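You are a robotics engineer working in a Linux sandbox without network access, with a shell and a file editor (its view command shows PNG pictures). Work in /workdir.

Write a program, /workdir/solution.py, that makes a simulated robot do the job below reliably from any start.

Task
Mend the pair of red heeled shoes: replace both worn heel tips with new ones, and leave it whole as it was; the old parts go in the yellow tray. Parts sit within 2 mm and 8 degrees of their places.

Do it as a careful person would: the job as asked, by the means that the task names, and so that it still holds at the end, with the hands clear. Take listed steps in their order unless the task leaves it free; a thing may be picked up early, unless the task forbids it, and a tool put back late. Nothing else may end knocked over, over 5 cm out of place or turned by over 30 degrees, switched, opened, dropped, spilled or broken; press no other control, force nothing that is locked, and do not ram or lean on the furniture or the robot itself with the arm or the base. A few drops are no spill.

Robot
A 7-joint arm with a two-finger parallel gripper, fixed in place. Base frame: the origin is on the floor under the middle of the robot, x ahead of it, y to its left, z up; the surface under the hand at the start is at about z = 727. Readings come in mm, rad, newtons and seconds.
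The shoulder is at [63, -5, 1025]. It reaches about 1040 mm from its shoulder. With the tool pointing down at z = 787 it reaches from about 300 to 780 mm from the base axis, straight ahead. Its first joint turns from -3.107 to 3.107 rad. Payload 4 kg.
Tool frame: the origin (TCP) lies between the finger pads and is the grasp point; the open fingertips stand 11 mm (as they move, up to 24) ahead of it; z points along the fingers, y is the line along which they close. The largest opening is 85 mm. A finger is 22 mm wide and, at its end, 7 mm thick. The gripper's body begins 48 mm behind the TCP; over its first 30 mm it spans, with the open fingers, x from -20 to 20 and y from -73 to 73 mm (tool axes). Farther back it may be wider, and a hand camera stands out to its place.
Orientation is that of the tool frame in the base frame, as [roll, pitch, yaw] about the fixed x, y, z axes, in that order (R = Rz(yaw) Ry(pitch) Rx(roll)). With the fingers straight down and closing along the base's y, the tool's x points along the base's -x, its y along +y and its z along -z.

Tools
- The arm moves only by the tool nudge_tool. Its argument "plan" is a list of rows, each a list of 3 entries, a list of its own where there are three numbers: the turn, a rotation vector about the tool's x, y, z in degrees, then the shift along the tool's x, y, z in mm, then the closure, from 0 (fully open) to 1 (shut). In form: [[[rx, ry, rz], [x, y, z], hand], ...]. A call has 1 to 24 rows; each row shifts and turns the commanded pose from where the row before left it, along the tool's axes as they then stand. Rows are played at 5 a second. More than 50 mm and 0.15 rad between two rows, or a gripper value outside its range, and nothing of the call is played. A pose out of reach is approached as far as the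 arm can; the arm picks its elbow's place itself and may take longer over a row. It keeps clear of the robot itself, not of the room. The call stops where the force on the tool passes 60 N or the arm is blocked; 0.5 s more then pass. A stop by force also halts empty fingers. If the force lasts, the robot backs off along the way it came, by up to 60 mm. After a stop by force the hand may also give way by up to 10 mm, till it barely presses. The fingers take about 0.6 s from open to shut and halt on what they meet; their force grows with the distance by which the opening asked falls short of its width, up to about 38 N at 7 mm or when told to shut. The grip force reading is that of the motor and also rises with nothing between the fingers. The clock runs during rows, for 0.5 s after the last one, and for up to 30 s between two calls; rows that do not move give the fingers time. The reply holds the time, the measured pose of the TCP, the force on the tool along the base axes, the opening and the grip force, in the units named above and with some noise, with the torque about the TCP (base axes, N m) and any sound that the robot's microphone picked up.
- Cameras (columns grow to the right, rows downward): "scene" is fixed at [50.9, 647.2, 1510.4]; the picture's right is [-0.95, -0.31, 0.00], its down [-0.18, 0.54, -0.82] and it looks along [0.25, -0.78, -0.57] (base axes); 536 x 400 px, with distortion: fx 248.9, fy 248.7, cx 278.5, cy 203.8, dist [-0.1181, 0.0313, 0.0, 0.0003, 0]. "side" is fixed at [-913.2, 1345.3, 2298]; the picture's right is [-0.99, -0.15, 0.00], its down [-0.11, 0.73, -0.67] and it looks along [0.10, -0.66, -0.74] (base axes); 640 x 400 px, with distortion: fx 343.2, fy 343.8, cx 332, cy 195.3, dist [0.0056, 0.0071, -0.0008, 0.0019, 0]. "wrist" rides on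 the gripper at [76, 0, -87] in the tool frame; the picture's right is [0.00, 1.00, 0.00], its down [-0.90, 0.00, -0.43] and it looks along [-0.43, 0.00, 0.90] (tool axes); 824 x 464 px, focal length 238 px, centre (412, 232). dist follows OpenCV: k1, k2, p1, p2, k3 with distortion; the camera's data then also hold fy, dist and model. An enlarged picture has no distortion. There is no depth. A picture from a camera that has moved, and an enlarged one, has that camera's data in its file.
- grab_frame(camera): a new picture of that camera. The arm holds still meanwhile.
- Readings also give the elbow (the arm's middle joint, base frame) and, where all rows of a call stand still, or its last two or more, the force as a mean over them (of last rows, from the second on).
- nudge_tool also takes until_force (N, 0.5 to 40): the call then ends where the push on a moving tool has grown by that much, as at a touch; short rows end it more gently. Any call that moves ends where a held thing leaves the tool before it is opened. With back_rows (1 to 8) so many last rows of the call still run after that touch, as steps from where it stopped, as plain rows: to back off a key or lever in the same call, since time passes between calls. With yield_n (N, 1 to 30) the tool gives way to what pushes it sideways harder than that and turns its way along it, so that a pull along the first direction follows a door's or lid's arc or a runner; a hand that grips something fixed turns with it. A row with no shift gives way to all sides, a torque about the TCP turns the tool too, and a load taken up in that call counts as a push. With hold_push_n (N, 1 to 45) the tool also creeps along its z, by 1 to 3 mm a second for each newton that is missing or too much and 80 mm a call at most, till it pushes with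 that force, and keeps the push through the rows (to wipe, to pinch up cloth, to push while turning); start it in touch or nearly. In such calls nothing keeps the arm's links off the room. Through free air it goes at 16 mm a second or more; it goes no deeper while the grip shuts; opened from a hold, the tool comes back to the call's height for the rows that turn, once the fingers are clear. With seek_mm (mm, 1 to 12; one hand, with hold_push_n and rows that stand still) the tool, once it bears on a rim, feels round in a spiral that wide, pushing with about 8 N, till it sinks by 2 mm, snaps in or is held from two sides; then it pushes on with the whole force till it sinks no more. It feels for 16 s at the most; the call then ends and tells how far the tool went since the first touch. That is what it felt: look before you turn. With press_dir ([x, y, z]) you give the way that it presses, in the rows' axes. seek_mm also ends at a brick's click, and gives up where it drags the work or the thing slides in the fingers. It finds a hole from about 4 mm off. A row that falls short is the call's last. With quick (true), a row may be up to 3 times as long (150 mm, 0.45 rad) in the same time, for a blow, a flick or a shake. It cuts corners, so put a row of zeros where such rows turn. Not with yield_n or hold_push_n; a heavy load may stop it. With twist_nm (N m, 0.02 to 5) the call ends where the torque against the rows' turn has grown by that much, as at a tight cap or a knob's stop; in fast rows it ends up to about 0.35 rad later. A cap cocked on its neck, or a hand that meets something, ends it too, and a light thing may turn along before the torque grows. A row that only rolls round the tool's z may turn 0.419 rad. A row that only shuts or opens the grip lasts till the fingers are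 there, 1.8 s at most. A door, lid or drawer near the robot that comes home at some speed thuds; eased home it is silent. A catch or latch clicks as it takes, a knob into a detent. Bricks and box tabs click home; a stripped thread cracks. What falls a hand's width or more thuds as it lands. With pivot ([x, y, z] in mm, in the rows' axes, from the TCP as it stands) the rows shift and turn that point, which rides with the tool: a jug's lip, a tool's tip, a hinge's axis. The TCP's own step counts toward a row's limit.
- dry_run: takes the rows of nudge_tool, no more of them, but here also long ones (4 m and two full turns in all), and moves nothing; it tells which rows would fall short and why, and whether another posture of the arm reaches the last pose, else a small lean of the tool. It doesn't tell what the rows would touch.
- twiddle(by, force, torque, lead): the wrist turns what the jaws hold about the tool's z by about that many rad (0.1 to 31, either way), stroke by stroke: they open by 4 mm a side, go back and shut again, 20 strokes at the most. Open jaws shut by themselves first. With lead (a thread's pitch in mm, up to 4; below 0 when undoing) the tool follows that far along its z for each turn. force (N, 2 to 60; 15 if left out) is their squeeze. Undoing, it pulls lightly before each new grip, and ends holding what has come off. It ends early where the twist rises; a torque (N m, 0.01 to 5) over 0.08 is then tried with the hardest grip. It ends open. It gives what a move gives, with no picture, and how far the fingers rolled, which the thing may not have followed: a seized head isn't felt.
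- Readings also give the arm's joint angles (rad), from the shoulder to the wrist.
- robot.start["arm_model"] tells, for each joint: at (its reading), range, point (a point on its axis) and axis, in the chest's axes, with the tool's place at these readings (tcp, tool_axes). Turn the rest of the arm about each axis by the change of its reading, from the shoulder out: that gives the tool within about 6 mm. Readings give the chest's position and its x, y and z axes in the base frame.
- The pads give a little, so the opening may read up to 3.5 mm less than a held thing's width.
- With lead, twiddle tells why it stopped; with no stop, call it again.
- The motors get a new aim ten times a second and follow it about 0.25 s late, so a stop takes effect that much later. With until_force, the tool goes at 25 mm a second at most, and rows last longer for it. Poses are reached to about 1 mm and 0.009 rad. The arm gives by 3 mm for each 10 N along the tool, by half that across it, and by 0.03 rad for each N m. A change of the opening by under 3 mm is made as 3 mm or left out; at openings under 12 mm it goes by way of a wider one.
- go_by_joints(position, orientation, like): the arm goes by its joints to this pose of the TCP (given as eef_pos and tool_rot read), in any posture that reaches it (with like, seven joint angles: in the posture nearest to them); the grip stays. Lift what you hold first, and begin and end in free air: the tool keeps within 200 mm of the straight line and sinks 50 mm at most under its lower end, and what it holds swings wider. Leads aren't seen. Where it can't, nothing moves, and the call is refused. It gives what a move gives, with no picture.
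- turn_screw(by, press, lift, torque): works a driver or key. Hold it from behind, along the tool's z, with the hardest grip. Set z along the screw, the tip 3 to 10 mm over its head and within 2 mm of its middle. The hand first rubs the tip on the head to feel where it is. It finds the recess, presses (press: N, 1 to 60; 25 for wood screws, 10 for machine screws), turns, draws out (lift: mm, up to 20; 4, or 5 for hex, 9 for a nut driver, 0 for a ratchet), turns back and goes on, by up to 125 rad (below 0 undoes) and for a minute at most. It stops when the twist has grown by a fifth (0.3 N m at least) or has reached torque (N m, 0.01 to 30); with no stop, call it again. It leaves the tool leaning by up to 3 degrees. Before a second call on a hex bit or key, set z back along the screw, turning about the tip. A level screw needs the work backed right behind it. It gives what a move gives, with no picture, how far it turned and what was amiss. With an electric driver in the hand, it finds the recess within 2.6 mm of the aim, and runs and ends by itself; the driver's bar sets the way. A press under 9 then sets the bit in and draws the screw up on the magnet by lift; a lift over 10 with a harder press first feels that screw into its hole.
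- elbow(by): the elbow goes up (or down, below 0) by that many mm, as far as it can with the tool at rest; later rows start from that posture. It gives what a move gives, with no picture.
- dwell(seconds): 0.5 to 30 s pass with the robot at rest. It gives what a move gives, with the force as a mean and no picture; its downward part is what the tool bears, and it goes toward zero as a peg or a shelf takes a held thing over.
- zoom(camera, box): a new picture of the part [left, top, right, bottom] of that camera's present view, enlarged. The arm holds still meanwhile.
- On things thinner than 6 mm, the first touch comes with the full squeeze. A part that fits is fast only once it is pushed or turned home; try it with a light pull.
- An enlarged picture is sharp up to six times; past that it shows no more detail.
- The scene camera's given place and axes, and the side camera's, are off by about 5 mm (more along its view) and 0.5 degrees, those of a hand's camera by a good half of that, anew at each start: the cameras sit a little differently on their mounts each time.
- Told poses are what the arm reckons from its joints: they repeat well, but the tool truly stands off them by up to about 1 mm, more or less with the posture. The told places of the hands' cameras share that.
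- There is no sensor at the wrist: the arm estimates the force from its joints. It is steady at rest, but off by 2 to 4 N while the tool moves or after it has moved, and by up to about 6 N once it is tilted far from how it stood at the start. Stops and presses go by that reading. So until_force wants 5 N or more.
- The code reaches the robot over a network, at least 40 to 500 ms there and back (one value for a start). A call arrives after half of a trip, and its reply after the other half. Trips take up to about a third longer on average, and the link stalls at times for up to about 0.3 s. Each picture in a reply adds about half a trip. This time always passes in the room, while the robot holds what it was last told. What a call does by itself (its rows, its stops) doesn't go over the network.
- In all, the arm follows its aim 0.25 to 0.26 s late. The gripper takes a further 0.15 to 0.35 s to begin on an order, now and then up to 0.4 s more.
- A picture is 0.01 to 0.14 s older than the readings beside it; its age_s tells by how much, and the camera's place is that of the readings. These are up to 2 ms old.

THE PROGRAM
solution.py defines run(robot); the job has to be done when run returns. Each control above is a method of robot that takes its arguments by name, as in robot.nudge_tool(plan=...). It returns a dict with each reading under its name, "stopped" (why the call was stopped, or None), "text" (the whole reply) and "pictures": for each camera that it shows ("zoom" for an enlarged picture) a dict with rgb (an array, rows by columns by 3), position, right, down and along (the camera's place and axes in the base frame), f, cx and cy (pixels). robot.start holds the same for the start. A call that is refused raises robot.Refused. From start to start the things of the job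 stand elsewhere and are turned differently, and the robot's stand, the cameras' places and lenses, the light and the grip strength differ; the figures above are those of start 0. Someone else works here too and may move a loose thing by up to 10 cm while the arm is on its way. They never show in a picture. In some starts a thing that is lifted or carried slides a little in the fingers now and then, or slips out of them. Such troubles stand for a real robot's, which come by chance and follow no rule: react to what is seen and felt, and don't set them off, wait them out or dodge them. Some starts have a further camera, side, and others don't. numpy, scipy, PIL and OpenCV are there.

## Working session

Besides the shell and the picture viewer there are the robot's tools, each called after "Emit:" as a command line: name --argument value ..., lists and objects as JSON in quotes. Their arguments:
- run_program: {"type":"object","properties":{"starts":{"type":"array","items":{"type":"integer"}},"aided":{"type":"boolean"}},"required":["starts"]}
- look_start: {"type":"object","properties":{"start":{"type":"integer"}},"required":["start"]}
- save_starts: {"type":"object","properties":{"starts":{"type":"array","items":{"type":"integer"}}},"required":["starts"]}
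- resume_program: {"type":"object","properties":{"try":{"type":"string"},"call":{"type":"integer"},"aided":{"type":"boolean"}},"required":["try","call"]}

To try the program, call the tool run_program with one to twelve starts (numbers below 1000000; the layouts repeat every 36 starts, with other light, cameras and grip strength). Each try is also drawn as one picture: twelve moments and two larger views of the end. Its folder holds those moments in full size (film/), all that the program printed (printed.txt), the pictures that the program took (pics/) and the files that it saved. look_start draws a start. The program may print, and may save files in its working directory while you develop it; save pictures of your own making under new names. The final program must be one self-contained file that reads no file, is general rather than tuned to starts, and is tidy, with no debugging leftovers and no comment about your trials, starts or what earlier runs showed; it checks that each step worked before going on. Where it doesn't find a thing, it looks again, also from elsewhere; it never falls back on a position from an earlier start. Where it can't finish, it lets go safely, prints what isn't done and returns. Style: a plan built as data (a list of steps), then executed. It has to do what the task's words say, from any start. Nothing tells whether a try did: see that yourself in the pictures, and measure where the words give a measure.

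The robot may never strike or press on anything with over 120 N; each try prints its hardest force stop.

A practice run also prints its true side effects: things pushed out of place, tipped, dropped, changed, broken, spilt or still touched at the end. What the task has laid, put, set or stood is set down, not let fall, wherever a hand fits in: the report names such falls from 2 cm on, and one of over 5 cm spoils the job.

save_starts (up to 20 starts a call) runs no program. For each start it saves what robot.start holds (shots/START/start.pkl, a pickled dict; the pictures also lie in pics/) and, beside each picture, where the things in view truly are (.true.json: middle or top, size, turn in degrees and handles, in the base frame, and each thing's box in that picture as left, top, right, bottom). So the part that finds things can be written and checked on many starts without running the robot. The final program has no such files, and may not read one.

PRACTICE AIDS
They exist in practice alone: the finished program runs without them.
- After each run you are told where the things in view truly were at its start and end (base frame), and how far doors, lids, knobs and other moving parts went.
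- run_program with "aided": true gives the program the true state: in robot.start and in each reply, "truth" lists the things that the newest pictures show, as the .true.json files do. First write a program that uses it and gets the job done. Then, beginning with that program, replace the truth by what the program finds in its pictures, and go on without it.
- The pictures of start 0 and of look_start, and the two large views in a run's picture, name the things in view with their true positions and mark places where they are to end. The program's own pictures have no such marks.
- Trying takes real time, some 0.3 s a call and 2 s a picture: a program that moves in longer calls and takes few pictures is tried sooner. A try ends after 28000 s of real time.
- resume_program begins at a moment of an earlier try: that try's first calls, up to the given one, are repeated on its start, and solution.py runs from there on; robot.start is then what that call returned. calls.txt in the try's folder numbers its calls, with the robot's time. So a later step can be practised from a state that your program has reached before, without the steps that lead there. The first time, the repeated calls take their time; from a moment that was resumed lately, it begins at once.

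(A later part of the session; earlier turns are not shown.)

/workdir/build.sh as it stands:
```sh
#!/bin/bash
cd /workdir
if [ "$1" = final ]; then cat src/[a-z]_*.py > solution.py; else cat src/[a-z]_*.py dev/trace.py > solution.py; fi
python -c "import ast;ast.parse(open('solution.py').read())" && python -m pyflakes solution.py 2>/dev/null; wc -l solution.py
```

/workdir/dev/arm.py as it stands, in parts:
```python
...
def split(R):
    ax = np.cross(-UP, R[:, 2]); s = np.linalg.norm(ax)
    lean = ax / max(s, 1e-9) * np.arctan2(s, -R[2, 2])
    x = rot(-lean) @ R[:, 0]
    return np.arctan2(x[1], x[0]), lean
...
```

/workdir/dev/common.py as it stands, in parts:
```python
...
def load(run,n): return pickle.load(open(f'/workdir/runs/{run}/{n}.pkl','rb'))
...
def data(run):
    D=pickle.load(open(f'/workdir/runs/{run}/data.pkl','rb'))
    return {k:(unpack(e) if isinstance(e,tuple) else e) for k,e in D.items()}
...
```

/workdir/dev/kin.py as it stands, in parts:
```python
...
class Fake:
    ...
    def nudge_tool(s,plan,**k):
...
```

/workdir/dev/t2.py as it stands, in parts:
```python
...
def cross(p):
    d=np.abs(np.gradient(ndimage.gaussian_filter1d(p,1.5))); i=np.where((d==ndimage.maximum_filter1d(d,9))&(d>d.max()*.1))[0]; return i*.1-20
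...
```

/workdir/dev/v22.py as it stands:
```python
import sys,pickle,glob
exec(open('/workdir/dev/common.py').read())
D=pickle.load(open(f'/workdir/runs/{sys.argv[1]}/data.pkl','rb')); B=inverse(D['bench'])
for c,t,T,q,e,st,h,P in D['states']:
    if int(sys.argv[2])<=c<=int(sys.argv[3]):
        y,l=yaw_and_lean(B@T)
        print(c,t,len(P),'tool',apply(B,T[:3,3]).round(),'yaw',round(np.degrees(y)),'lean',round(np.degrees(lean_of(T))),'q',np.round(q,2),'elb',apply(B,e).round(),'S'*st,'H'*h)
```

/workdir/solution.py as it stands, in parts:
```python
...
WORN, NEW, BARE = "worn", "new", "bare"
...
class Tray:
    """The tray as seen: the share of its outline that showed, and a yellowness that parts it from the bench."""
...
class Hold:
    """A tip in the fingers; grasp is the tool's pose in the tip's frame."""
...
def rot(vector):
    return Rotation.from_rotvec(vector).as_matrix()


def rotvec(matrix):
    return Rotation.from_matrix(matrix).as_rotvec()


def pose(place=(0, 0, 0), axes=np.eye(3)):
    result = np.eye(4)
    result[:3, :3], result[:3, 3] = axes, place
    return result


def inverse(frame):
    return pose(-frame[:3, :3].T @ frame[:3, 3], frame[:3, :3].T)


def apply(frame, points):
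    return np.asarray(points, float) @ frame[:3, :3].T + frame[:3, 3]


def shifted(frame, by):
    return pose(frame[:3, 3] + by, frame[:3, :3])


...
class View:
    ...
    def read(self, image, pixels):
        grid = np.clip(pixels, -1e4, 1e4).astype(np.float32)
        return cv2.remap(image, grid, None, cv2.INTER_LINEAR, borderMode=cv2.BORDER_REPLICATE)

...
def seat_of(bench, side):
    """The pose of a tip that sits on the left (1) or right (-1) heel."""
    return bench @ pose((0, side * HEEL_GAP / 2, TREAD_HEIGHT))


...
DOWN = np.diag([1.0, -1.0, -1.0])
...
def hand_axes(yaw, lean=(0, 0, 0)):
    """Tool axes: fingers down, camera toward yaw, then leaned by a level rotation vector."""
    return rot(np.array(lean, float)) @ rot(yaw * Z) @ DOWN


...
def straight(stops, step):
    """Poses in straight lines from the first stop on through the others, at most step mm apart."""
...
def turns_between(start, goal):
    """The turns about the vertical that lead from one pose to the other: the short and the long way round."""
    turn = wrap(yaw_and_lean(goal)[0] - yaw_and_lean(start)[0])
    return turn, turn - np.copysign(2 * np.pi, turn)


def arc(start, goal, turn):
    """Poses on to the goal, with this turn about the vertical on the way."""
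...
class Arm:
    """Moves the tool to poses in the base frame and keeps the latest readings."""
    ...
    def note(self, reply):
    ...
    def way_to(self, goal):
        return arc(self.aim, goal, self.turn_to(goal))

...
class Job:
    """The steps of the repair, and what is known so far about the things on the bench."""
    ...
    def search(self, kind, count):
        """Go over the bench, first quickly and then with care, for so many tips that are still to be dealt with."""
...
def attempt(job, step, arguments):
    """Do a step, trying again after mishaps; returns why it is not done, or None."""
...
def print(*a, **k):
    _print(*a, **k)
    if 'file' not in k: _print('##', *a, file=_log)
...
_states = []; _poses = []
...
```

```bash
cd /workdir && ./sm 061 && grep " bench \[" runs/056_start138/log.txt | sed 's/.*pale/pale/' && python - <<'EOF'
import pickle,re,numpy as np
exec(open('/workdir/dev/common.py').read())
D=pickle.load(open('/workdir/runs/056_start138/data.pkl','rb')); s=D['start']
m=re.search(r'pale ([\d.]+) mount \[([^\]]*)\]',open('/workdir/runs/056_start138/log.txt').read())
T=pose([-1.1,0.3,16.],DOWN@rot(np.radians([7.9,-7.6,-89.8])))
open('/workdir/solution.py','a').write('''
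START=%r
def run(robot):
    class R:
        start=dict(START,pictures=robot.grab_frame(camera='wrist')['pictures'])
        def __getattr__(s,n): return getattr(robot,n)
    j=Job(R()); _job[0]=j; j.arm.note(robot.start); j.arm.aim=j.arm.tool; j.arm.closure=1.0
    j.eye.in_tool=inverse(j.arm.tool)@j.eye.wide.frame; j.eye.mount=pose(%r); j.pale=%s
    j.bench=np.array(%r); j.seats={k:seat_of(j.bench,k) for k in (1,-1)}; j.heels={1:NEW,-1:BARE}; j.tray=Tray(np.array(%r),1,.5)
    j.held=Hold(NEW,np.array(%r),32.5); j.cramped=True
    print(attempt(j,Job.fit_new_tip,(-1,)),attempt(j,Job.clear_hand,()))
    for s in _states[1:9]: print(s[:2],np.round(s[3],2).tolist(),apply(inverse(j.bench),s[4]))
'''%(dict(s),[float(x) for x in m[2].split()],m[1],D['bench'].tolist(),D['tray'].tolist(),inverse(T).tolist()))
EOF
```

```text
138 snap 2 thud 0 press 0 lay 0 stretch 0 elbow 2 short 0 maxF 22.2 z ['149.7', '149.6'] misfit 0.01 held []
pale 4.940906524658203 mount [ 0.1 -0.4 -1.4]
```

Emit:
resume_program --try "056_start138" --call 123

```text
start 138: the program ran to its end; ended at 264 s after 15 calls; force stops 0; side effects: none; picture: runs/062_start138/film.png
truly, at the start (base frame, mm): black heel tip middle [360.0, 503.0, 740.0], turned -45.0 degrees; black heel tip middle [523.0, 277.0, 741.0], turned 107.0 degrees; worn heel tip middle [522.0, 347.0, 871.0], turned 84.0 degrees; worn heel tip middle [418.0, 358.0, 871.0], turned 84.0 degrees; scrap top [671.0, 353.0, 735.0], turned -6.0 degrees
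truly, at the end (base frame, mm): black heel tip middle [418.0, 358.0, 871.0], turned 84.0 degrees; black heel tip middle [522.0, 347.0, 870.0], turned 84.0 degrees; worn heel tip middle [678.0, 382.0, 745.0], turned 173.0 degrees; worn heel tip middle [667.0, 323.0, 745.0], turned 84.0 degrees; scrap top [671.0, 353.0, 735.0], turned -6.0 degrees; yellow tray middle [671.0, 353.0, 745.0], turned -6.0 degrees; blue centre cleat middle [149.0, 331.0, 749.0], turned -6.0 degrees; short orange stud middle [103.0, 336.0, 751.0], turned -6.0 degrees
None None
(1, 226.4) [1.89, 1.64, 2.3, 2.35, -1.79, 1.73, -2.19] [ -8.7 529.  260.8]
(2, 229.4) [1.88, 1.56, 2.37, 2.3, -1.71, 1.74, -2.19] [ -6.1 526.1 295.8]
(3, 233.7) [1.67, 0.8, 1.94, 1.62, -0.75, 1.79, -2.31] [-94.8 417.9 583.6]
(5, 237.8) [1.43, 0.2, 0.9, 1.62, -0.16, 1.4, -3.03] [-305.7  358.2  705. ]
(6, 243.4) [0.89, 0.42, 0.26, 1.48, -0.04, 1.19, -0.12] [-254.7  271.3  677.9]
(7, 248.2) [0.55, 0.65, -0.3, 1.31, 0.34, 1.12, 2.12] [-244.8  164.5  630. ]
(8, 249.3) [0.55, 0.68, -0.29, 1.36, 0.36, 1.04, 2.09] [-238.9  156.3  621.8]
(9, 254.0) [0.57, 0.69, -0.27, 1.42, 0.4, 0.97, 2.05] [-233.1  158.   619.8]
```

```bash
cd /workdir && ./build.sh && cp -r src src_061
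```

```text
2046 solution.py
```

Emit:
run_program --starts '[142,143,144,145,146,147,148,149,150,151,152,153]'

```text
start 142: the program ran to its end; ended at 232 s after 115 calls; force stops 0; side effects: none; picture: runs/063_start142/film.png
truly, at the start (base frame, mm): black heel tip middle [625.0, 386.0, 732.0], turned -61.0 degrees; black heel tip middle [543.0, 176.0, 732.0], turned -138.0 degrees; worn heel tip middle [622.0, 46.0, 862.0], turned 4.0 degrees; worn heel tip middle [615.0, 150.0, 862.0], turned 4.0 degrees; scrap top [656.0, -100.0, 726.0], turned -86.0 degrees
truly, at the end (base frame, mm): black heel tip middle [623.0, 46.0, 862.0], turned 4.0 degrees; black heel tip middle [615.0, 150.0, 862.0], turned 4.0 degrees; worn heel tip middle [682.0, -99.0, 736.0], turned 4.0 degrees; worn heel tip middle [628.0, -104.0, 736.0], turned 4.0 degrees; scrap top [655.0, -100.0, 726.0], turned -86.0 degrees; yellow tray middle [655.0, -100.0, 736.0], turned -86.0 degrees; blue centre cleat middle [540.0, 410.0, 740.0], turned -86.0 degrees; short orange stud middle [536.0, 456.0, 742.0], turned -86.0 degrees
Both heels have new tips, and the worn ones are in the yellow tray.

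start 143: the program ran to its end; ended at 297 s after 173 calls; force stops 0; side effects: none; picture: runs/063_start143/film.png
truly, at the start (base frame, mm): black heel tip middle [579.0, 106.0, 732.0], turned -22.0 degrees; black heel tip middle [681.0, 393.0, 733.0], turned 121.0 degrees; worn heel tip middle [637.0, 118.0, 863.0], turned 4.0 degrees; worn heel tip middle [631.0, 222.0, 863.0], turned 4.0 degrees; scrap top [669.0, -28.0, 727.0], turned -86.0 degrees; blue centre cleat middle [558.0, 483.0, 742.0], turned -86.0 degrees; short orange stud middle [555.0, 529.0, 743.0], turned -86.0 degrees
truly, at the end (base frame, mm): black heel tip middle [638.0, 118.0, 863.0], turned 4.0 degrees; black heel tip middle [631.0, 222.0, 863.0], turned 4.0 degrees; worn heel tip middle [697.0, -27.0, 737.0], turned 4.0 degrees; worn heel tip middle [637.0, -30.0, 737.0], turned 4.0 degrees; scrap top [669.0, -28.0, 727.0], turned -86.0 degrees; yellow tray middle [669.0, -28.0, 737.0], turned -86.0 degrees; blue centre cleat middle [558.0, 483.0, 742.0], turned -86.0 degrees; short orange stud middle [555.0, 529.0, 743.0], turned -86.0 degrees
Trying again: a new tip slipped out of the fingers.
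Both heels have new tips, and the worn ones are in the yellow tray.

start 144: the program ran to its end; ended at 189 s after 111 calls; force stops 0; side effects: none; picture: runs/063_start144/film.png
truly, at the start (base frame, mm): black heel tip middle [481.0, 397.0, 737.0], turned -137.0 degrees; black heel tip middle [561.0, 347.0, 736.0], turned -11.0 degrees; worn heel tip middle [490.0, 86.0, 867.0], turned 3.0 degrees; worn heel tip middle [485.0, 190.0, 867.0], turned 3.0 degrees; scrap top [520.0, -60.0, 731.0], turned -87.0 degrees; yellow tray middle [520.0, -60.0, 741.0], turned -87.0 degrees
truly, at the end (base frame, mm): black heel tip middle [485.0, 190.0, 867.0], turned 3.0 degrees; black heel tip middle [490.0, 86.0, 867.0], turned 3.0 degrees; worn heel tip middle [548.0, -59.0, 741.0], turned 3.0 degrees; worn heel tip middle [488.0, -62.0, 741.0], turned 3.0 degrees; scrap top [520.0, -60.0, 731.0], turned -87.0 degrees; yellow tray middle [520.0, -60.0, 741.0], turned -87.0 degrees; blue centre cleat middle [416.0, 452.0, 745.0], turned -87.0 degrees; short orange stud middle [414.0, 498.0, 747.0], turned -87.0 degrees
Both heels have new tips, and the worn ones are in the yellow tray.

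start 145: the program ran to its end; ended at 202 s after 133 calls; force stops 0; side effects: none; picture: runs/063_start145/film.png
truly, at the start (base frame, mm): black heel tip middle [630.0, 77.0, 733.0], turned 178.0 degrees; black heel tip middle [541.0, 39.0, 733.0], turned 76.0 degrees; worn heel tip middle [599.0, -112.0, 863.0], turned -2.0 degrees; worn heel tip middle [602.0, -8.0, 863.0], turned -2.0 degrees; scrap top [616.0, -261.0, 727.0], turned -92.0 degrees
truly, at the end (base frame, mm): black heel tip middle [599.0, -112.0, 863.0], turned -2.0 degrees; black heel tip middle [603.0, -8.0, 863.0], turned -2.0 degrees; worn heel tip middle [644.0, -262.0, 738.0], turned -2.0 degrees; worn heel tip middle [587.0, -259.0, 738.0], turned -2.0 degrees; scrap top [616.0, -261.0, 727.0], turned -92.0 degrees; yellow tray middle [616.0, -261.0, 737.0], turned -92.0 degrees; blue centre cleat middle [556.0, 258.0, 742.0], turned -92.0 degrees; short orange stud middle [558.0, 304.0, 743.0], turned -92.0 degrees
Both heels have new tips, and the worn ones are in the yellow tray.

start 146: the program ran to its end; ended at 184 s after 119 calls; force stops 0; side effects: none; picture: runs/063_start146/film.png
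truly, at the start (base frame, mm): black heel tip middle [480.0, 88.0, 737.0], turned 178.0 degrees; black heel tip middle [573.0, 280.0, 737.0], turned 69.0 degrees; worn heel tip middle [633.0, 56.0, 867.0], turned 49.0 degrees; worn heel tip middle [555.0, 125.0, 867.0], turned 49.0 degrees; scrap top [759.0, -25.0, 731.0], turned -41.0 degrees; short orange stud middle [251.0, 320.0, 747.0], turned -41.0 degrees; short orange stud middle [216.0, 350.0, 747.0], turned -41.0 degrees; short orange stud middle [285.0, 289.0, 747.0], turned -41.0 degrees; short orange stud middle [182.0, 381.0, 747.0], turned -41.0 degrees; blue centre cleat middle [320.0, 259.0, 745.0], turned -41.0 degrees
truly, at the end (base frame, mm): black heel tip middle [555.0, 126.0, 867.0], turned 48.0 degrees; black heel tip middle [633.0, 56.0, 866.0], turned 49.0 degrees; worn heel tip middle [783.0, -7.0, 741.0], turned 138.0 degrees; worn heel tip middle [736.0, -50.0, 741.0], turned 48.0 degrees; scrap top [759.0, -25.0, 731.0], turned -41.0 degrees; yellow tray middle [759.0, -25.0, 741.0], turned -41.0 degrees; blue centre cleat middle [320.0, 259.0, 745.0], turned -41.0 degrees; short orange stud middle [285.0, 289.0, 747.0], turned -41.0 degrees
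Both heels have new tips, and the worn ones are in the yellow tray.

start 147: the program ran to its end; ended at 191 s after 128 calls; force stops 0; side effects: none; picture: runs/063_start147/film.png
truly, at the start (base frame, mm): black heel tip middle [564.0, 191.0, 749.0], turned -35.0 degrees; black heel tip middle [488.0, -31.0, 749.0], turned 34.0 degrees; worn heel tip middle [551.0, -122.0, 878.0], turned -6.0 degrees; worn heel tip middle [561.0, -19.0, 878.0], turned -6.0 degrees; scrap top [559.0, -272.0, 743.0], turned -96.0 degrees; yellow tray middle [559.0, -272.0, 753.0], turned -96.0 degrees
truly, at the end (base frame, mm): black heel tip middle [562.0, -19.0, 878.0], turned -5.0 degrees; black heel tip middle [552.0, -122.0, 878.0], turned -6.0 degrees; worn heel tip middle [588.0, -274.0, 753.0], turned -6.0 degrees; worn heel tip middle [528.0, -269.0, 753.0], turned -6.0 degrees; scrap top [559.0, -272.0, 743.0], turned -96.0 degrees; yellow tray middle [559.0, -272.0, 753.0], turned -96.0 degrees; blue centre cleat middle [531.0, 250.0, 757.0], turned -96.0 degrees; short orange stud middle [536.0, 296.0, 759.0], turned -96.0 degrees
Trying again: the tip is no longer where it lay.
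Both heels have new tips, and the worn ones are in the yellow tray.

start 148: the program ran to its end; ended at 159 s after 113 calls; force stops 0; side effects: none; picture: runs/063_start148/film.png
truly, at the start (base frame, mm): black heel tip middle [521.0, 230.0, 747.0], turned -103.0 degrees; black heel tip middle [683.0, 213.0, 747.0], turned 51.0 degrees; worn heel tip middle [538.0, -81.0, 877.0], turned -3.0 degrees; worn heel tip middle [544.0, 23.0, 877.0], turned -3.0 degrees; scrap top [553.0, -230.0, 741.0], turned -93.0 degrees
truly, at the end (base frame, mm): black heel tip middle [538.0, -81.0, 877.0], turned -3.0 degrees; black heel tip middle [544.0, 23.0, 877.0], turned -3.0 degrees; worn heel tip middle [581.0, -230.0, 751.0], turned -3.0 degrees; worn heel tip middle [521.0, -228.0, 751.0], turned -3.0 degrees; scrap top [553.0, -230.0, 741.0], turned -93.0 degrees; yellow tray middle [553.0, -230.0, 751.0], turned -93.0 degrees; blue centre cleat middle [503.0, 291.0, 756.0], turned -93.0 degrees; short orange stud middle [505.0, 337.0, 757.0], turned -93.0 degrees
Both heels have new tips, and the worn ones are in the yellow tray.

start 149: the program ran to its end; ended at 199 s after 125 calls; force stops 0; side effects: none; picture: runs/063_start149/film.png
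truly, at the start (base frame, mm): black heel tip middle [495.0, -114.0, 733.0], turned 5.0 degrees; black heel tip middle [462.0, -173.0, 733.0], turned 109.0 degrees; worn heel tip middle [422.0, -299.0, 862.0], turned -47.0 degrees; worn heel tip middle [498.0, -227.0, 862.0], turned -47.0 degrees; scrap top [330.0, -416.0, 726.0], turned -137.0 degrees
truly, at the end (base frame, mm): black heel tip middle [498.0, -227.0, 862.0], turned -47.0 degrees; black heel tip middle [423.0, -299.0, 862.0], turned -47.0 degrees; worn heel tip middle [345.0, -436.0, 737.0], turned -47.0 degrees; worn heel tip middle [303.0, -390.0, 737.0], turned -47.0 degrees; scrap top [330.0, -416.0, 726.0], turned -137.0 degrees; yellow tray middle [330.0, -416.0, 736.0], turned -137.0 degrees; blue centre cleat middle [653.0, -5.0, 741.0], turned -137.0 degrees; short orange stud middle [686.0, 27.0, 742.0], turned -137.0 degrees
Both heels have new tips, and the worn ones are in the yellow tray.

start 150: the program ran to its end; ended at 471 s after 230 calls; force stops 1, the hardest at 86 N; side effects: none; picture: runs/063_start150/film.png
truly, at the start (base frame, mm): black heel tip middle [569.0, -138.0, 735.0], turned -128.0 degrees; black heel tip middle [627.0, 99.0, 735.0], turned -24.0 degrees; worn heel tip middle [668.0, -126.0, 865.0], turned 39.0 degrees; worn heel tip middle [602.0, -45.0, 865.0], turned 39.0 degrees; scrap top [778.0, -227.0, 729.0], turned -51.0 degrees
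truly, at the end (base frame, mm): black heel tip middle [668.0, -126.0, 865.0], turned 39.0 degrees; black heel tip middle [508.0, 119.0, 742.0], turned -180.0 degrees; worn heel tip middle [799.0, -208.0, 738.0], turned 39.0 degrees; worn heel tip middle [753.0, -247.0, 738.0], turned -50.0 degrees; scrap top [778.0, -227.0, 729.0], turned -51.0 degrees; yellow tray middle [778.0, -227.0, 739.0], turned -51.0 degrees; blue centre cleat middle [392.0, 126.0, 744.0], turned -51.0 degrees; short orange stud middle [363.0, 161.0, 745.0], turned -51.0 degrees
Trying again: the tip is no longer where it lay.
Trying again: a new tip slipped out of the fingers.
Trying again: the arm did not get through (stopped in row 21: the arm was blocked (hand on something outside); the commanded pose is now the measured one).
Trying again: the arm did not get through (stopped in row 13: the force on the tool passed its limit at 86 N (the readings are from after the stop); the commanded pose is now the measured one).
Both heels have new tips, and the worn ones are in the yellow tray.

start 151: the program ran to its end; ended at 172 s after 114 calls; force stops 0; side effects: none; picture: runs/063_start151/film.png
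truly, at the start (base frame, mm): black heel tip middle [558.0, 312.0, 750.0], turned -23.0 degrees; black heel tip middle [635.0, 374.0, 750.0], turned -176.0 degrees; worn heel tip middle [573.0, 30.0, 879.0], turned 5.0 degrees; worn heel tip middle [564.0, 133.0, 879.0], turned 5.0 degrees; scrap top [608.0, -116.0, 743.0], turned -85.0 degrees
truly, at the end (base frame, mm): black heel tip middle [564.0, 133.0, 879.0], turned 5.0 degrees; black heel tip middle [573.0, 30.0, 879.0], turned 5.0 degrees; worn heel tip middle [637.0, -113.0, 754.0], turned 5.0 degrees; worn heel tip middle [580.0, -119.0, 754.0], turned 5.0 degrees; scrap top [608.0, -116.0, 743.0], turned -85.0 degrees; yellow tray middle [608.0, -116.0, 753.0], turned -85.0 degrees; blue centre cleat middle [485.0, 392.0, 758.0], turned -85.0 degrees; short orange stud middle [481.0, 438.0, 759.0], turned -85.0 degrees
Both heels have new tips, and the worn ones are in the yellow tray.

start 152: the program ran to its end; ended at 251 s after 131 calls; force stops 0; side effects: none; picture: runs/063_start152/film.png
truly, at the start (base frame, mm): black heel tip middle [392.0, 434.0, 732.0], turned -72.0 degrees; black heel tip middle [275.0, 533.0, 732.0], turned -100.0 degrees; worn heel tip middle [488.0, 288.0, 862.0], turned 45.0 degrees; worn heel tip middle [415.0, 362.0, 862.0], turned 45.0 degrees; scrap top [607.0, 198.0, 726.0], turned -45.0 degrees; blue centre cleat middle [189.0, 512.0, 740.0], turned -45.0 degrees; short orange stud middle [157.0, 544.0, 742.0], turned -45.0 degrees; yellow tray middle [607.0, 198.0, 736.0], turned -45.0 degrees
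truly, at the end (base frame, mm): black heel tip middle [488.0, 288.0, 862.0], turned 44.0 degrees; black heel tip middle [415.0, 362.0, 862.0], turned 44.0 degrees; worn heel tip middle [627.0, 216.0, 736.0], turned 45.0 degrees; worn heel tip middle [584.0, 174.0, 736.0], turned 44.0 degrees; scrap top [607.0, 198.0, 726.0], turned -45.0 degrees; yellow tray middle [607.0, 198.0, 736.0], turned -45.0 degrees; blue centre cleat middle [189.0, 512.0, 740.0], turned -45.0 degrees; short orange stud middle [157.0, 544.0, 742.0], turned -45.0 degrees
Both heels have new tips, and the worn ones are in the yellow tray.

start 153: the program ran to its end; ended at 27 s after 25 calls; force stops 0; side effects: none; picture: runs/063_start153/film.png
truly, at the start (base frame, mm): black heel tip middle [206.0, 376.0, 733.0], turned -26.0 degrees; black heel tip middle [159.0, 600.0, 733.0], turned 111.0 degrees; worn heel tip middle [357.0, 352.0, 862.0], turned 51.0 degrees; worn heel tip middle [277.0, 418.0, 862.0], turned 51.0 degrees; scrap top [485.0, 276.0, 726.0], turned -39.0 degrees; blue centre cleat middle [37.0, 544.0, 741.0], turned -39.0 degrees; short orange stud middle [1.0, 573.0, 742.0], turned -39.0 degrees; short orange stud middle [-34.0, 602.0, 742.0], turned -39.0 degrees; short orange stud middle [-70.0, 632.0, 742.0], turned -39.0 degrees; short orange stud middle [-105.0, 661.0, 742.0], turned -39.0 degrees
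truly, at the end (base frame, mm): black heel tip middle [206.0, 376.0, 733.0], turned -26.0 degrees; black heel tip middle [159.0, 600.0, 733.0], turned 111.0 degrees; worn heel tip middle [357.0, 352.0, 862.0], turned 51.0 degrees; worn heel tip middle [277.0, 418.0, 862.0], turned 51.0 degrees; scrap top [485.0, 276.0, 726.0], turned -39.0 degrees; blue centre cleat middle [37.0, 544.0, 741.0], turned -39.0 degrees; short orange stud middle [1.0, 573.0, 742.0], turned -39.0 degrees; short orange stud middle [-34.0, 602.0, 742.0], turned -39.0 degrees; short orange stud middle [-70.0, 632.0, 742.0], turned -39.0 degrees
Trying again: the arm did not get through (out of reach).
Trying again: the arm did not get through (out of reach).
Trying again: the arm did not get through (out of reach).
Trying again: the arm did not get through (out of reach).
Trying again: the arm did not get through (out of reach).
Trying again: the arm did not get through (out of reach).
Trying again: the arm did not get through (out of reach).
Trying again: the arm did not get through (out of reach).
Not done: measure how the hand camera sits (the arm did not get through (out of reach)).
No tip was replaced.
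```

```bash
cd /workdir && python dev/v22.py 063_start153 0 5; python dev/v22.py 054_start117 0 3; echo; W=210 ./lg 063_start150 "fit_new_tip 1" | grep -v "find_tip\|find_held\|held \[" | sed -n 1,75p
```

```text
0 0.0 0 tool [-133.   85.  419.] yaw 129 lean 0 q [ 1.24  0.09 -0.03  1.45  0.    1.59  1.88] elb [-422.  -38.  721.]  
1 3.1 3 tool [-133.   85.  419.] yaw 129 lean 0 q [ 1.24  0.09 -0.03  1.45  0.    1.59  1.88] elb [-422.  -38.  721.]  
2 8.5 24 tool [-207. -230.  382.] yaw -23 lean 20 q [ 0.65 -0.27  0.24  1.95  0.17  1.12  0.02] elb [-571.  -28.  707.]  
3 9.8 3 tool [-216. -268.  377.] yaw -42 lean 23 q [ 0.55 -0.26  0.29  1.98  0.14  1.02 -0.16] elb [-566.  -17.  708.]  

 60 95.8 fit_new_tip 1
 62 101.0 read_heel 1 -> (bare, <[ 0.3 51.8 149.5] [-0. 0. -0.]>)
 62 101.0 search new 2
 70 107.6 grasp_for 0.00 46.00 <[-88.3 -0.7 35.6] [ 179. 2. -167.]> [ 3. -0. 15.9] lean 0 yaw 0 0.0s
 70 107.6 approach <[-88.3 -0.7 35.6] [ 179. 2. -167.]>
 76 123.6 way_inland 6 [-87.9 129.4 71.9] [-87.9 129.4 71.9] [ 60. 214.9 71.9]
 78 127.3 insert 1
 78 127.3 low_turn 15 [ 59.9 214.4 70.8] [ 59.9 214.4 70.8] [ 59.9 214.4 70.8]
 82 150.7 SEEK ['mean force: [-0.06, -1.1, 15.01]', 'the tool went since the first touch: [0.0, 0.4, -9.7]', 'stopped in row 3: it sank and bears again, or is held from two sides; the commanded pose is now
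 86 156.0 read_heel 1 -> (new, <[ 2.3 52.4 153.1] [-0. -0. -0.]>)
 86 156.0 press_home 1
 87 158.2 approach <[ -0. 52. 174.] [180. 0. 0.]>
 92 166.4 ! None ['heard: snap'] F [-5.8 -3.4 17.7] w 0.0 <[ -0.9 51.5 174. ] [180. 0. 0.]> aim z -2.50 
 99 175.6 read_heel 1 -> (new, <[ 0.1 52.1 149.1] [-0. 0. -0.]>)
 99 175.6 fit_new_tip -1
101 177.4 read_heel -1 -> (bare, <[ -0.1 -51.8 149.7] [-0. 0. 0.]>)
101 177.4 search new 1
105 180.2 grasp_for 2.32 46.00 <[109. 150.1 34.9] [180. 15. 117.]> [-3.1 0. 15.1] lean 15 yaw -180 0.1s
105 180.2 approach <[109. 150.1 34.9] [180. 15. 117.]>
109 190.5 examine new [110.3 147.4 15.3] 0.50 (<[110.3 147.4 19.8] [ 0. 0. -63.]>) -> None
## Trying again: the tip is no longer where it lay.
109 190.5 fit_new_tip -1
111 196.1 ELBOW 25.582044009556512 [ 0.1 0.6 -0.3 1.4 0.4 1. 2.2]
114 201.7 read_heel -1 -> (bare, <[ -0.1 -52. 149.2] [ 0. -0. -0.]>)
114 201.7 search new 1
119 206.9 grasp_for 35.91 52.83 <[179.7 143.5 25.5] [-180. 30. 120.]> [ 0.5 3.9 -26. ] lean 150 yaw -37 13.6s
119 206.9 approach <[179.7 143.5 25.5] [-180. 30. 120.]>
127 239.2 way_inland 7 [179.1 145.4 100.3] [179.1 145.4 124.3] [ 60. 215. 124.3]
129 242.5 lay_aside <[ 0. -52. 149.8] [0. 0. 0.]>
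129 242.5 place_on_bench 16.01 50.40 <[-39.8 221.6 40.5] [140. -21. 126.]> 1.4s
135 257.4 search new 1
136 259.2 ELBOW 111.94072313170818 [-0.9 0.8 -0.8 1.7 -0.2 1.1 3. ]
141 266.7 grasp_for 23.74 46.00 <[-40. 266.7 27.2] [180. -38. -93.]> [ -6.5 0. -27.7] lean 142 yaw -180 0.7s
141 266.7 approach <[-40. 266.7 27.2] [180. -38. -93.]>
147 280.7 way_inland 8 [-48.8 270.8 141. ] [-48.8 270.8 141. ] [ 55.3 215.2 141. ]
149 283.9 measure_held -> False
149 283.9 lay_aside <[ 0. -52. 149.8] [0. 0. 0.]>
149 283.9 place_on_bench 16.41 31.20 <[-72.6 223.7 25. ] [-180. 55. -129.]> 0.5s
151 292.0 ! stopped in row 3: the held thing left the tool; the commanded pose is now the measured one [] F [-0.8 -1.2 1. ] w 0.0 <[-72.3 223.6 61.3] [-177. 50. -125.]> aim z -0.06 
## Trying again: a new tip slipped out of the fingers.
151 292.0 fit_new_tip -1
153 298.1 ELBOW 134.54265894576292 [-0.7 0.6 -0.4 1.9 -0.6 1.2 -0.7]
155 303.7 read_heel -1 -> (bare, <[ -0.1 -51.7 149.8] [ 0. 0. -0.]>)
155 303.7 search new 1
160 309.5 grasp_for 25.30 45.97 <[-23.9 239.6 26.4] [-180. 38. -168.]> [ 0. 5.9 -26.9] lean 143 yaw -90 0.8s
160 309.5 approach <[-23.9 239.6 26.4] [-180. 38. -168.]>
167 326.0 way_inland 4 [-25.7 240.5 39.2] [-25.7 240.5 63.2] [ 60. 215.1 63.2]
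169 328.6 lay_aside <[ 0. -52. 149.8] [0. 0. 0.]>
169 328.6 place_on_bench 15.52 44.40 <[ 18.5 225.6 24.9] [-179. -55. 51.]> 1.2s
169 328.6 low_turn 0
171 336.3 ELBOW 117.71649865156633 [-0.8 0.6 -1. 2. -3. -0.3 0.7]
171 336.3 unwind
174 346.9 ELBOW 195.6482624041364 [-0.4 1.4 -0.1 2. -1.8 2.1 0.3]
175 351.9 ! stopped in row 21: the arm was blocked (hand on something outside); the commanded pose is [] F [-3.2 -4.8 2.7] w 32.4 <[ 56.2 212.9 221.1] [-41. 35. -19.]> aim z -6.30 
## Trying again: the arm did not get through (stopped in row 21: the arm was blocked (hand on something outside); the commanded pose is now the measured one).
175 351.9 fit_new_tip -1
175 351.9 lay_aside <[ 0. -52. 149.8] [0. 0. 0.]>
175 351.9 place_on_bench 15.48 44.40 <[ 18.5 225.6 24.9] [-179. -55. 51.]> 0.3s
175 351.9 low_turn 0
176 355.6 ! stopped in row 13: the force on the tool passed its limit at 86 N (the readings are from a [] F [-3. -4.3 2.1] w 32.4 <[ 47.5 229.5 212.4] [-59. 17. -25.]> aim z 8.70 
## Trying again: the arm did not get through (stopped in row 13: the force on the tool passed its limit at 86 N (the readings are from after the stop); the commanded pose is now the measured one).
176 355.6 fit_new_tip -1
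176 355.6 lay_aside <[ 0. -52. 149.8] [0. 0. 0.]>
176 355.6 place_on_bench 15.28 44.40 <[ 18.5 225.6 24.9] [-179. -55. 51.]> 0.4s
176 355.6 low_turn 0
177 360.4 ! None ['heard: pop'] F [-5. -4.2 3.2] w 32.4 <[ 45. 226.4 217.1] [-81. -22. -26.]> aim z -4.70 
178 361.4 ! None ['heard: thud'] F [-2.5 -3.5 1.6] w 32.4 <[ 48.6 230.9 211.4] [-81. -22. -24.]> aim z 5.70 
185 375.9 search new 1
186 377.9 ELBOW 34.886358644442225 [-0.5 0.7 -0.2 1.7 -0.8 1.2 2.3]
192 385.7 grasp_for 1.75 46.00 <[-25.3 121.5 34.3] [179. 15. 106.]> [ 0. 8. 15.2] lean 20 yaw -90 0.0s
192 385.7 approach <[-25.3 121.5 34.3] [179. 15. 106.]>
198 398.9 way_inland 4 [-27. 123. 46.5] [-27. 123. 70.5] [ 59.5 214.8 70.5]
200 401.2 insert -1
200 401.2 low_turn 19 [ 59.6 215.5 90.3] [ 59.6 215.5 90.3] [ 59.6 215.5 90.3]
204 428.5 SEEK ['mean force: [-0.38, -0.99, 10.29]', 'the tool went since the first touch: [-2.4, 3.3, -8.0]'] <[ 1.3 -40.2 167.7] [176. -24. -89.]> F [ 0.8 -1.1 27.4]Traceback (most recent call last):
  File "/workdir/dev/v22.py", line 3, in <module>
    D=pickle.load(open(f'/workdir/runs/{sys.argv[1]}/data.pkl','rb')); B=inverse(D['bench'])
                                                                         ~~~~~~~^^^^^^^^^^^^
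  File "/workdir/dev/_all.py", line 94, in inverse
    return pose(-frame[:3, :3].T @ frame[:3, 3], frame[:3, :3].T)
                 ~~~~~^^^^^^^^
TypeError: 'NoneType' object is not subscriptable
```

```bash
cd /workdir && sed -i "s/B=inverse(D\['bench'\])/B=np.eye(4) if D['bench'] is None else inverse(D['bench'])/" dev/v22.py && python dev/v22.py 063_start153 0 5 | sed 's/  */ /g'; echo; python dev/v22.py 063_start150 160 180 | sed 's/  */ /g' | awk '$3>0 || $1==171 || $1==174'; cat /tmp/kin_all.txt | cut -c1-200; ls runs/063_start150/film
```

```text
0 0.0 0 tool [ 51. 430. 1093.] yaw -180 lean 0 q [ 1.69 0.28 0.14 1.38 -0.04 1.49 1.6 ] elb [ 52. 116. 1429.] 
1 3.1 3 tool [ 52. 430. 1093.] yaw -180 lean 0 q [ 1.69 0.28 0.14 1.38 -0.04 1.49 1.6 ] elb [ 52. 116. 1429.] 
2 4.3 24 tool [ 64. 414. 1093.] yaw 173 lean 1 q [ 1.69 0.24 0.16 1.44 -0.03 1.46 1.5 ] elb [ 54. 99. 1434.] 
3 5.3 24 tool [ 64. 415. 1093.] yaw 173 lean 1 q [ 1.69 0.24 0.16 1.44 -0.03 1.47 1.5 ] elb [ 54. 100. 1434.] 
4 6.4 24 tool [ 64. 415. 1093.] yaw 173 lean 1 q [ 1.69 0.24 0.16 1.44 -0.03 1.47 1.5 ] elb [ 54. 100. 1434.] 
5 7.4 24 tool [ 64. 415. 1093.] yaw 173 lean 1 q [ 1.69 0.24 0.16 1.44 -0.03 1.47 1.5 ] elb [ 54. 100. 1434.] 

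161 316.7 24 tool [-32. 239. 215.] yaw -145 lean 32 q [-0.48 0.24 -0.37 2.18 -0.78 0.56 -1.08] elb [-359. 339. 708.] 
162 318.3 4 tool [-24. 240. 216.] yaw -168 lean 38 q [-0.52 0.26 -0.36 2.23 -1.02 0.56 -1.21] elb [-360. 328. 706.] 
163 320.7 8 tool [-24. 238. 62.] yaw -168 lean 38 q [-0.43 0.73 -0.29 2.36 -2.06 0.46 0.04] elb [-275. 178. 613.] 
165 322.6 2 tool [-26. 242. 50.] yaw -168 lean 38 q [-0.39 0.76 -0.23 2.37 -2.13 0.5 0.12] elb [-259. 175. 605.] 
166 324.3 5 tool [-26. 240. 27.] yaw -168 lean 37 q [-0.36 0.83 -0.19 2.37 -2.22 0.56 0.22] elb [-240. 160. 583.] 
167 326.0 3 tool [-26. 240. 27.] yaw -168 lean 37 q [-0.36 0.83 -0.19 2.37 -2.22 0.56 0.22] elb [-240. 161. 583.] 
168 328.6 5 tool [ 60. 215. 63.] yaw -168 lean 37 q [-0.4 0.8 -0.46 2.12 -2. 0.24 -0.16] elb [-258. 162. 594.] H
170 333.5 11 tool [ 59. 214. 215.] yaw -168 lean 37 q [-0.91 0.87 -1.41 1.99 -2.15 -0.54 -0.04] elb [-411. 112. 573.] H
171 336.3 0 tool [ 59. 215. 215.] yaw -168 lean 37 q [-0.79 0.61 -1.05 1.99 -2.98 -0.33 0.71] elb [-380. 193. 646.] H
172 342.4 24 tool [ 60. 215. 215.] yaw -179 lean 112 q [-1.16 1.94 -1.07 2.13 -1.5 0.66 0.45] elb [-506. 52. 154.] H
173 343.6 2 tool [ 60. 215. 215.] yaw -177 lean 120 q [-1.06 1.91 -0.97 2.01 -1.33 0.92 0.29] elb [-471. 39. 165.] H
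174 346.9 0 tool [ 60. 215. 215.] yaw -177 lean 119 q [-0.38 1.44 -0.13 2.04 -1.78 2.05 0.3 ] elb [-196. 64. 357.] H
175 351.9 21 tool [ 56. 213. 221.] yaw -100 lean 128 q [-0.63 1.57 -0.52 1.58 -1.26 1.75 0.56] elb [-292. 23. 300.] S H
176 355.6 19 tool [ 47. 229. 212.] yaw -55 lean 119 q [-0.6 1.52 -0.51 1.41 -1.06 1.77 0.74] elb [-277. 27. 324.] S H
177 360.4 13 tool [ 45. 226. 217.] yaw 0 lean 99 q [-0.58 1.36 -0.56 1.24 -0.79 1.73 1.17] elb [-273. 38. 391.] H
178 361.4 1 tool [ 49. 231. 211.] yaw 2 lean 98 q [-0.55 1.37 -0.56 1.2 -0.78 1.75 1.16] elb [-262. 40. 385.] H
179 365.3 14 tool [ 19. 226. 215.] yaw 52 lean 55 q [-0.76 0.82 -0.7 1.7 -0.52 1.06 2.09] elb [-359. 128. 589.] H
180 366.8 4 tool [ 19. 225. 61.] yaw 52 lean 56 q [-0.71 1.13 -0.62 1.71 -0.47 0.82 2.29] elb [-333. 56. 480.] H
seed 34 hist 1 ev [] ey -338.0 ez 398.0 lean 41 bend 0.43 end 1.22 lim 0 short 0 elbows 1 jumps 1 clear 0 t 43 hold 13 cpu 1
seed 128 hist ['[ 0. -1. 0.]>[ 0. -1. 0.]@[-62. 80.]/-104'] ev ['T:the fingers have no ro'] ey -52.0 ez 694.0 lean 0 bend 0.96 end 0.96 lim 0 short 0 elbows 0 jumps 0 clear 0 t 2 hold 0 cpu 6
seed 131 hist 3 ev [] ey -278.0 ez 34.0 lean 170 bend -0.84 end 1.21 lim 0 short 0 elbows 2 jumps 0 clear -4.0 t 139 hold 74 cpu 7
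seed 150 hist 2 ev [] ey -88.0 ez 397.0 lean 43 bend 0.28 end 1.05 lim 0 short 0 elbows 1 jumps 1 clear 0 t 73 hold 24 cpu 1
seed 179 hist 1 ev [] ey -501.0 ez 356.0 lean 97 bend -0.71 end 1.3 lim 5 short 0 elbows 3 jumps 0 clear 0 t 49 hold 24 cpu 2
seed 199 hist 3 ev [] ey -336.0 ez 66.0 lean 118 bend -0.44 end 1.59 lim 3 short 0 elbows 4 jumps 0 clear -4.0 t 128 hold 59 cpu 7
seed 225 hist ['[-1. 0. 0.]>[-1. 0. 0.]@[ 190. -236.]/-97'] ev ['T:the fingers have no ro'] ey -149.0 ez 533.0 lean 0 bend 1.19 end 1.55 lim 0 short 0 elbows 0 jumps 0 clear 0 t 4 hold 0 cpu 3
seed 230 hist 2 ev [] ey -265.0 ez 399.0 lean 30 bend 0.65 end 1.21 lim 0 short 0 elbows 1 jumps 1 clear 0 t 78 hold 21 cpu 1
seed 300 hist 2 ev [] ey -94.0 ez 419.0 lean 25 bend 0.41 end 1.29 lim 10 short 0 elbows 1 jumps 1 clear 0 t 67 hold 20 cpu 1
seed 330 hist 2 ev [] ey -29.0 ez 417.0 lean 20 bend 0.29 end 1.18 lim 14 short 0 elbows 2 jumps 1 clear -0.2 t 68 hold 20 cpu 6
seed 368 hist 1 ev [] ey 22.0 ez 203.0 lean 114 bend -0.45 end 1.05 lim 4 short 0 elbows 3 jumps 0 clear -4.0 t 58 hold 32 cpu 1
seed 380 hist 1 ev [] ey -104.0 ez 383.0 lean 55 bend -0.72 end 1.38 lim 0 short 0 elbows 1 jumps 0 clear -1.0 t 36 hold 16 cpu 1
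seed 504 hist 2 ev [] ey -299.0 ez 396.0 lean 30 bend 0.58 end 1.21 lim 0 short 0 elbows 1 jumps 1 clear 0 t 63 hold 20 cpu 1
seed 586 hist ['[-0. 0. -1.]>[-0. 0. -1.]@[-96. 89.]/-122', '[-1.  0.  0.04]>[-1. 0. 0.]@[ -0. 240.]/55', '[-0.83 0.  0.56]>[-0.8 0.  0.6]@[ 2. 267.]/115', '[-0.83 -0.  0.56]>[-0.8 0.  0.6]@[ 4. 264.]
n 600 fail 0 wall 1 mirrored 30 0 lim 16 elbows 0.73 t 48.15 hold 16.80 cpu 1.86
00_0s.png
01_27s.png
02_46s.png
03_71s.png
04_96s.png
05_115s.png
06_159s.png
07_187s.png
08_250s.png
09_317s.png
10_371s.png
11_471s.png
```

```bash
cd /workdir && cat runs/063_start153/pics/000_scene.json | tr -d ' \n' | cut -c1-40; echo; cat src/[a-z]_*.py > solution.py && cat >> solution.py <<'EOF'
def run(robot):
    arm=Arm(robot)
    def dry(n,P):
        P=P[:24]; steps=[inverse(a)@b for a,b in zip([arm.aim]+P,P)]
        r=robot.dry_run(plan=[[np.degrees(rotvec(s[:3,:3])).tolist(),s[:3,3].tolist(),0.3] for s in steps])
        print(n,r['text'][:260].replace('\n',' | '),[k for k in r])
    out=rot(.15*Z)@X; goal=pose(arm.shoulder*(1,1,0)+330*out+1100*Z,hand_axes(.15,.4*np.cross(out,Z)))
    for t in turns_between(arm.aim,goal): dry(t,arc(arm.aim,goal,t))
    dry('line',straight([arm.aim,pose(goal[:3,3],arm.aim[:3,:3])],30))
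    for t in (-2.9,2.9): dry('spin',arc(arm.aim,arm.aim,t))
    for d in (X,-Y,Y,-Z,Z): dry(d,straight([arm.aim,shifted(arm.aim,100*d)],10))
    P=arm.way_to(goal)[:24]; steps=[inverse(a)@b for a,b in zip([arm.aim]+P,P)]
    print(robot.nudge_tool(plan=[[np.degrees(rotvec(s[:3,:3])).tolist(),s[:3,3].tolist(),0.3] for s in steps])['text'].splitlines()[-1])
EOF
```

```text
{"position":[221.0,499.2,1504.7],"right"
```

Emit:
run_program --starts '[153]' --aided true

```text
start 153: the program ran to its end; ended at 4 s after 11 calls; force stops 0; side effects: none; picture: runs/064_start153/film.png
truly, at the start (base frame, mm): black heel tip middle [206.0, 376.0, 733.0], turned -26.0 degrees; black heel tip middle [159.0, 600.0, 733.0], turned 111.0 degrees; worn heel tip middle [357.0, 352.0, 862.0], turned 51.0 degrees; worn heel tip middle [277.0, 418.0, 862.0], turned 51.0 degrees; scrap top [485.0, 276.0, 726.0], turned -39.0 degrees; blue centre cleat middle [37.0, 544.0, 741.0], turned -39.0 degrees; short orange stud middle [1.0, 573.0, 742.0], turned -39.0 degrees; short orange stud middle [-34.0, 602.0, 742.0], turned -39.0 degrees; short orange stud middle [-70.0, 632.0, 742.0], turned -39.0 degrees; short orange stud middle [-105.0, 661.0, 742.0], turned -39.0 degrees
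truly, at the end (base frame, mm): black heel tip middle [206.0, 376.0, 733.0], turned -26.0 degrees; black heel tip middle [159.0, 600.0, 733.0], turned 111.0 degrees; worn heel tip middle [357.0, 352.0, 862.0], turned 51.0 degrees; worn heel tip middle [277.0, 418.0, 862.0], turned 51.0 degrees; scrap top [485.0, 276.0, 726.0], turned -39.0 degrees; blue centre cleat middle [37.0, 544.0, 741.0], turned -39.0 degrees; short orange stud middle [1.0, 573.0, 742.0], turned -39.0 degrees; short orange stud middle [-34.0, 602.0, 742.0], turned -39.0 degrees; short orange stud middle [-70.0, 632.0, 742.0], turned -39.0 degrees
-2.991998814691205 would fall short: row 2, 3, 4, 5, 6, 7, 8 (row 2: the arm would meet the robot's body; short by 18.0 mm and 0.105 rad; another posture of the arm reaches the last pose) ['stopped', 'text', 'would fall short', 'truth', 'pictures']
3.2911864924883814 would fall short: row 1, 2, 3, 4, 5, 6, 7, 8, 9, 10, 11, 12, 13, 14, 19, 21, 23, 24 (row 1: the arm would meet the robot's body; short by 4.0 mm and 0.035 rad; another posture of the arm reaches the last pose) ['stopped', 'text', 'would fall short', 'truth', 'pictures']
line would fall short: row 1, 2, 3, 4, 5, 6, 7, 8, 9, 10, 11, 12, 13, 14, 15, 16, 17 (row 1: the arm would meet the robot's body; short by 16.0 mm and 0.0 rad; another posture of the arm reaches the last pose) ['stopped', 'text', 'would fall short', 'truth', 'pictures']
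spin every row is in reach ['stopped', 'text', 'every row is in reach', 'truth', 'pictures']
spin would fall short: row 20, 21, 22, 23 (row 20: joint 6, 7 at its end (1 is at the shoulder); short by 1.0 mm and 0.052 rad; another posture of the arm reaches the last pose) ['stopped', 'text', 'would fall short', 'truth', 'pictures']
[1. 0. 0.] every row is in reach ['stopped', 'text', 'every row is in reach', 'truth', 'pictures']
[-0. -1. -0.] would fall short: row 2, 3, 4, 5, 6, 7, 8, 9, 10 (row 2: the arm would meet the robot's body; short by 7.0 mm and 0.0 rad; another posture of the arm reaches the last pose) ['stopped', 'text', 'would fall short', 'truth', 'pictures']
[0. 1. 0.] every row is in reach ['stopped', 'text', 'every row is in reach', 'truth', 'pictures']
[-0. -0. -1.] every row is in reach ['stopped', 'text', 'every row is in reach', 'truth', 'pictures']
[0. 0. 1.] would fall short: row 2, 3, 4, 5, 6, 7, 8, 9, 10 (row 2: the arm would meet the robot's body; short by 4.0 mm and 0.0 rad; another posture of the arm reaches the last pose) ['stopped', 'text', 'would fall short', 'truth', 'pictures']
chest axes: [[1.0, 0.0, 0.0], [0.0, 1.0, 0.0], [0.0, 0.0, 1.0]]
```

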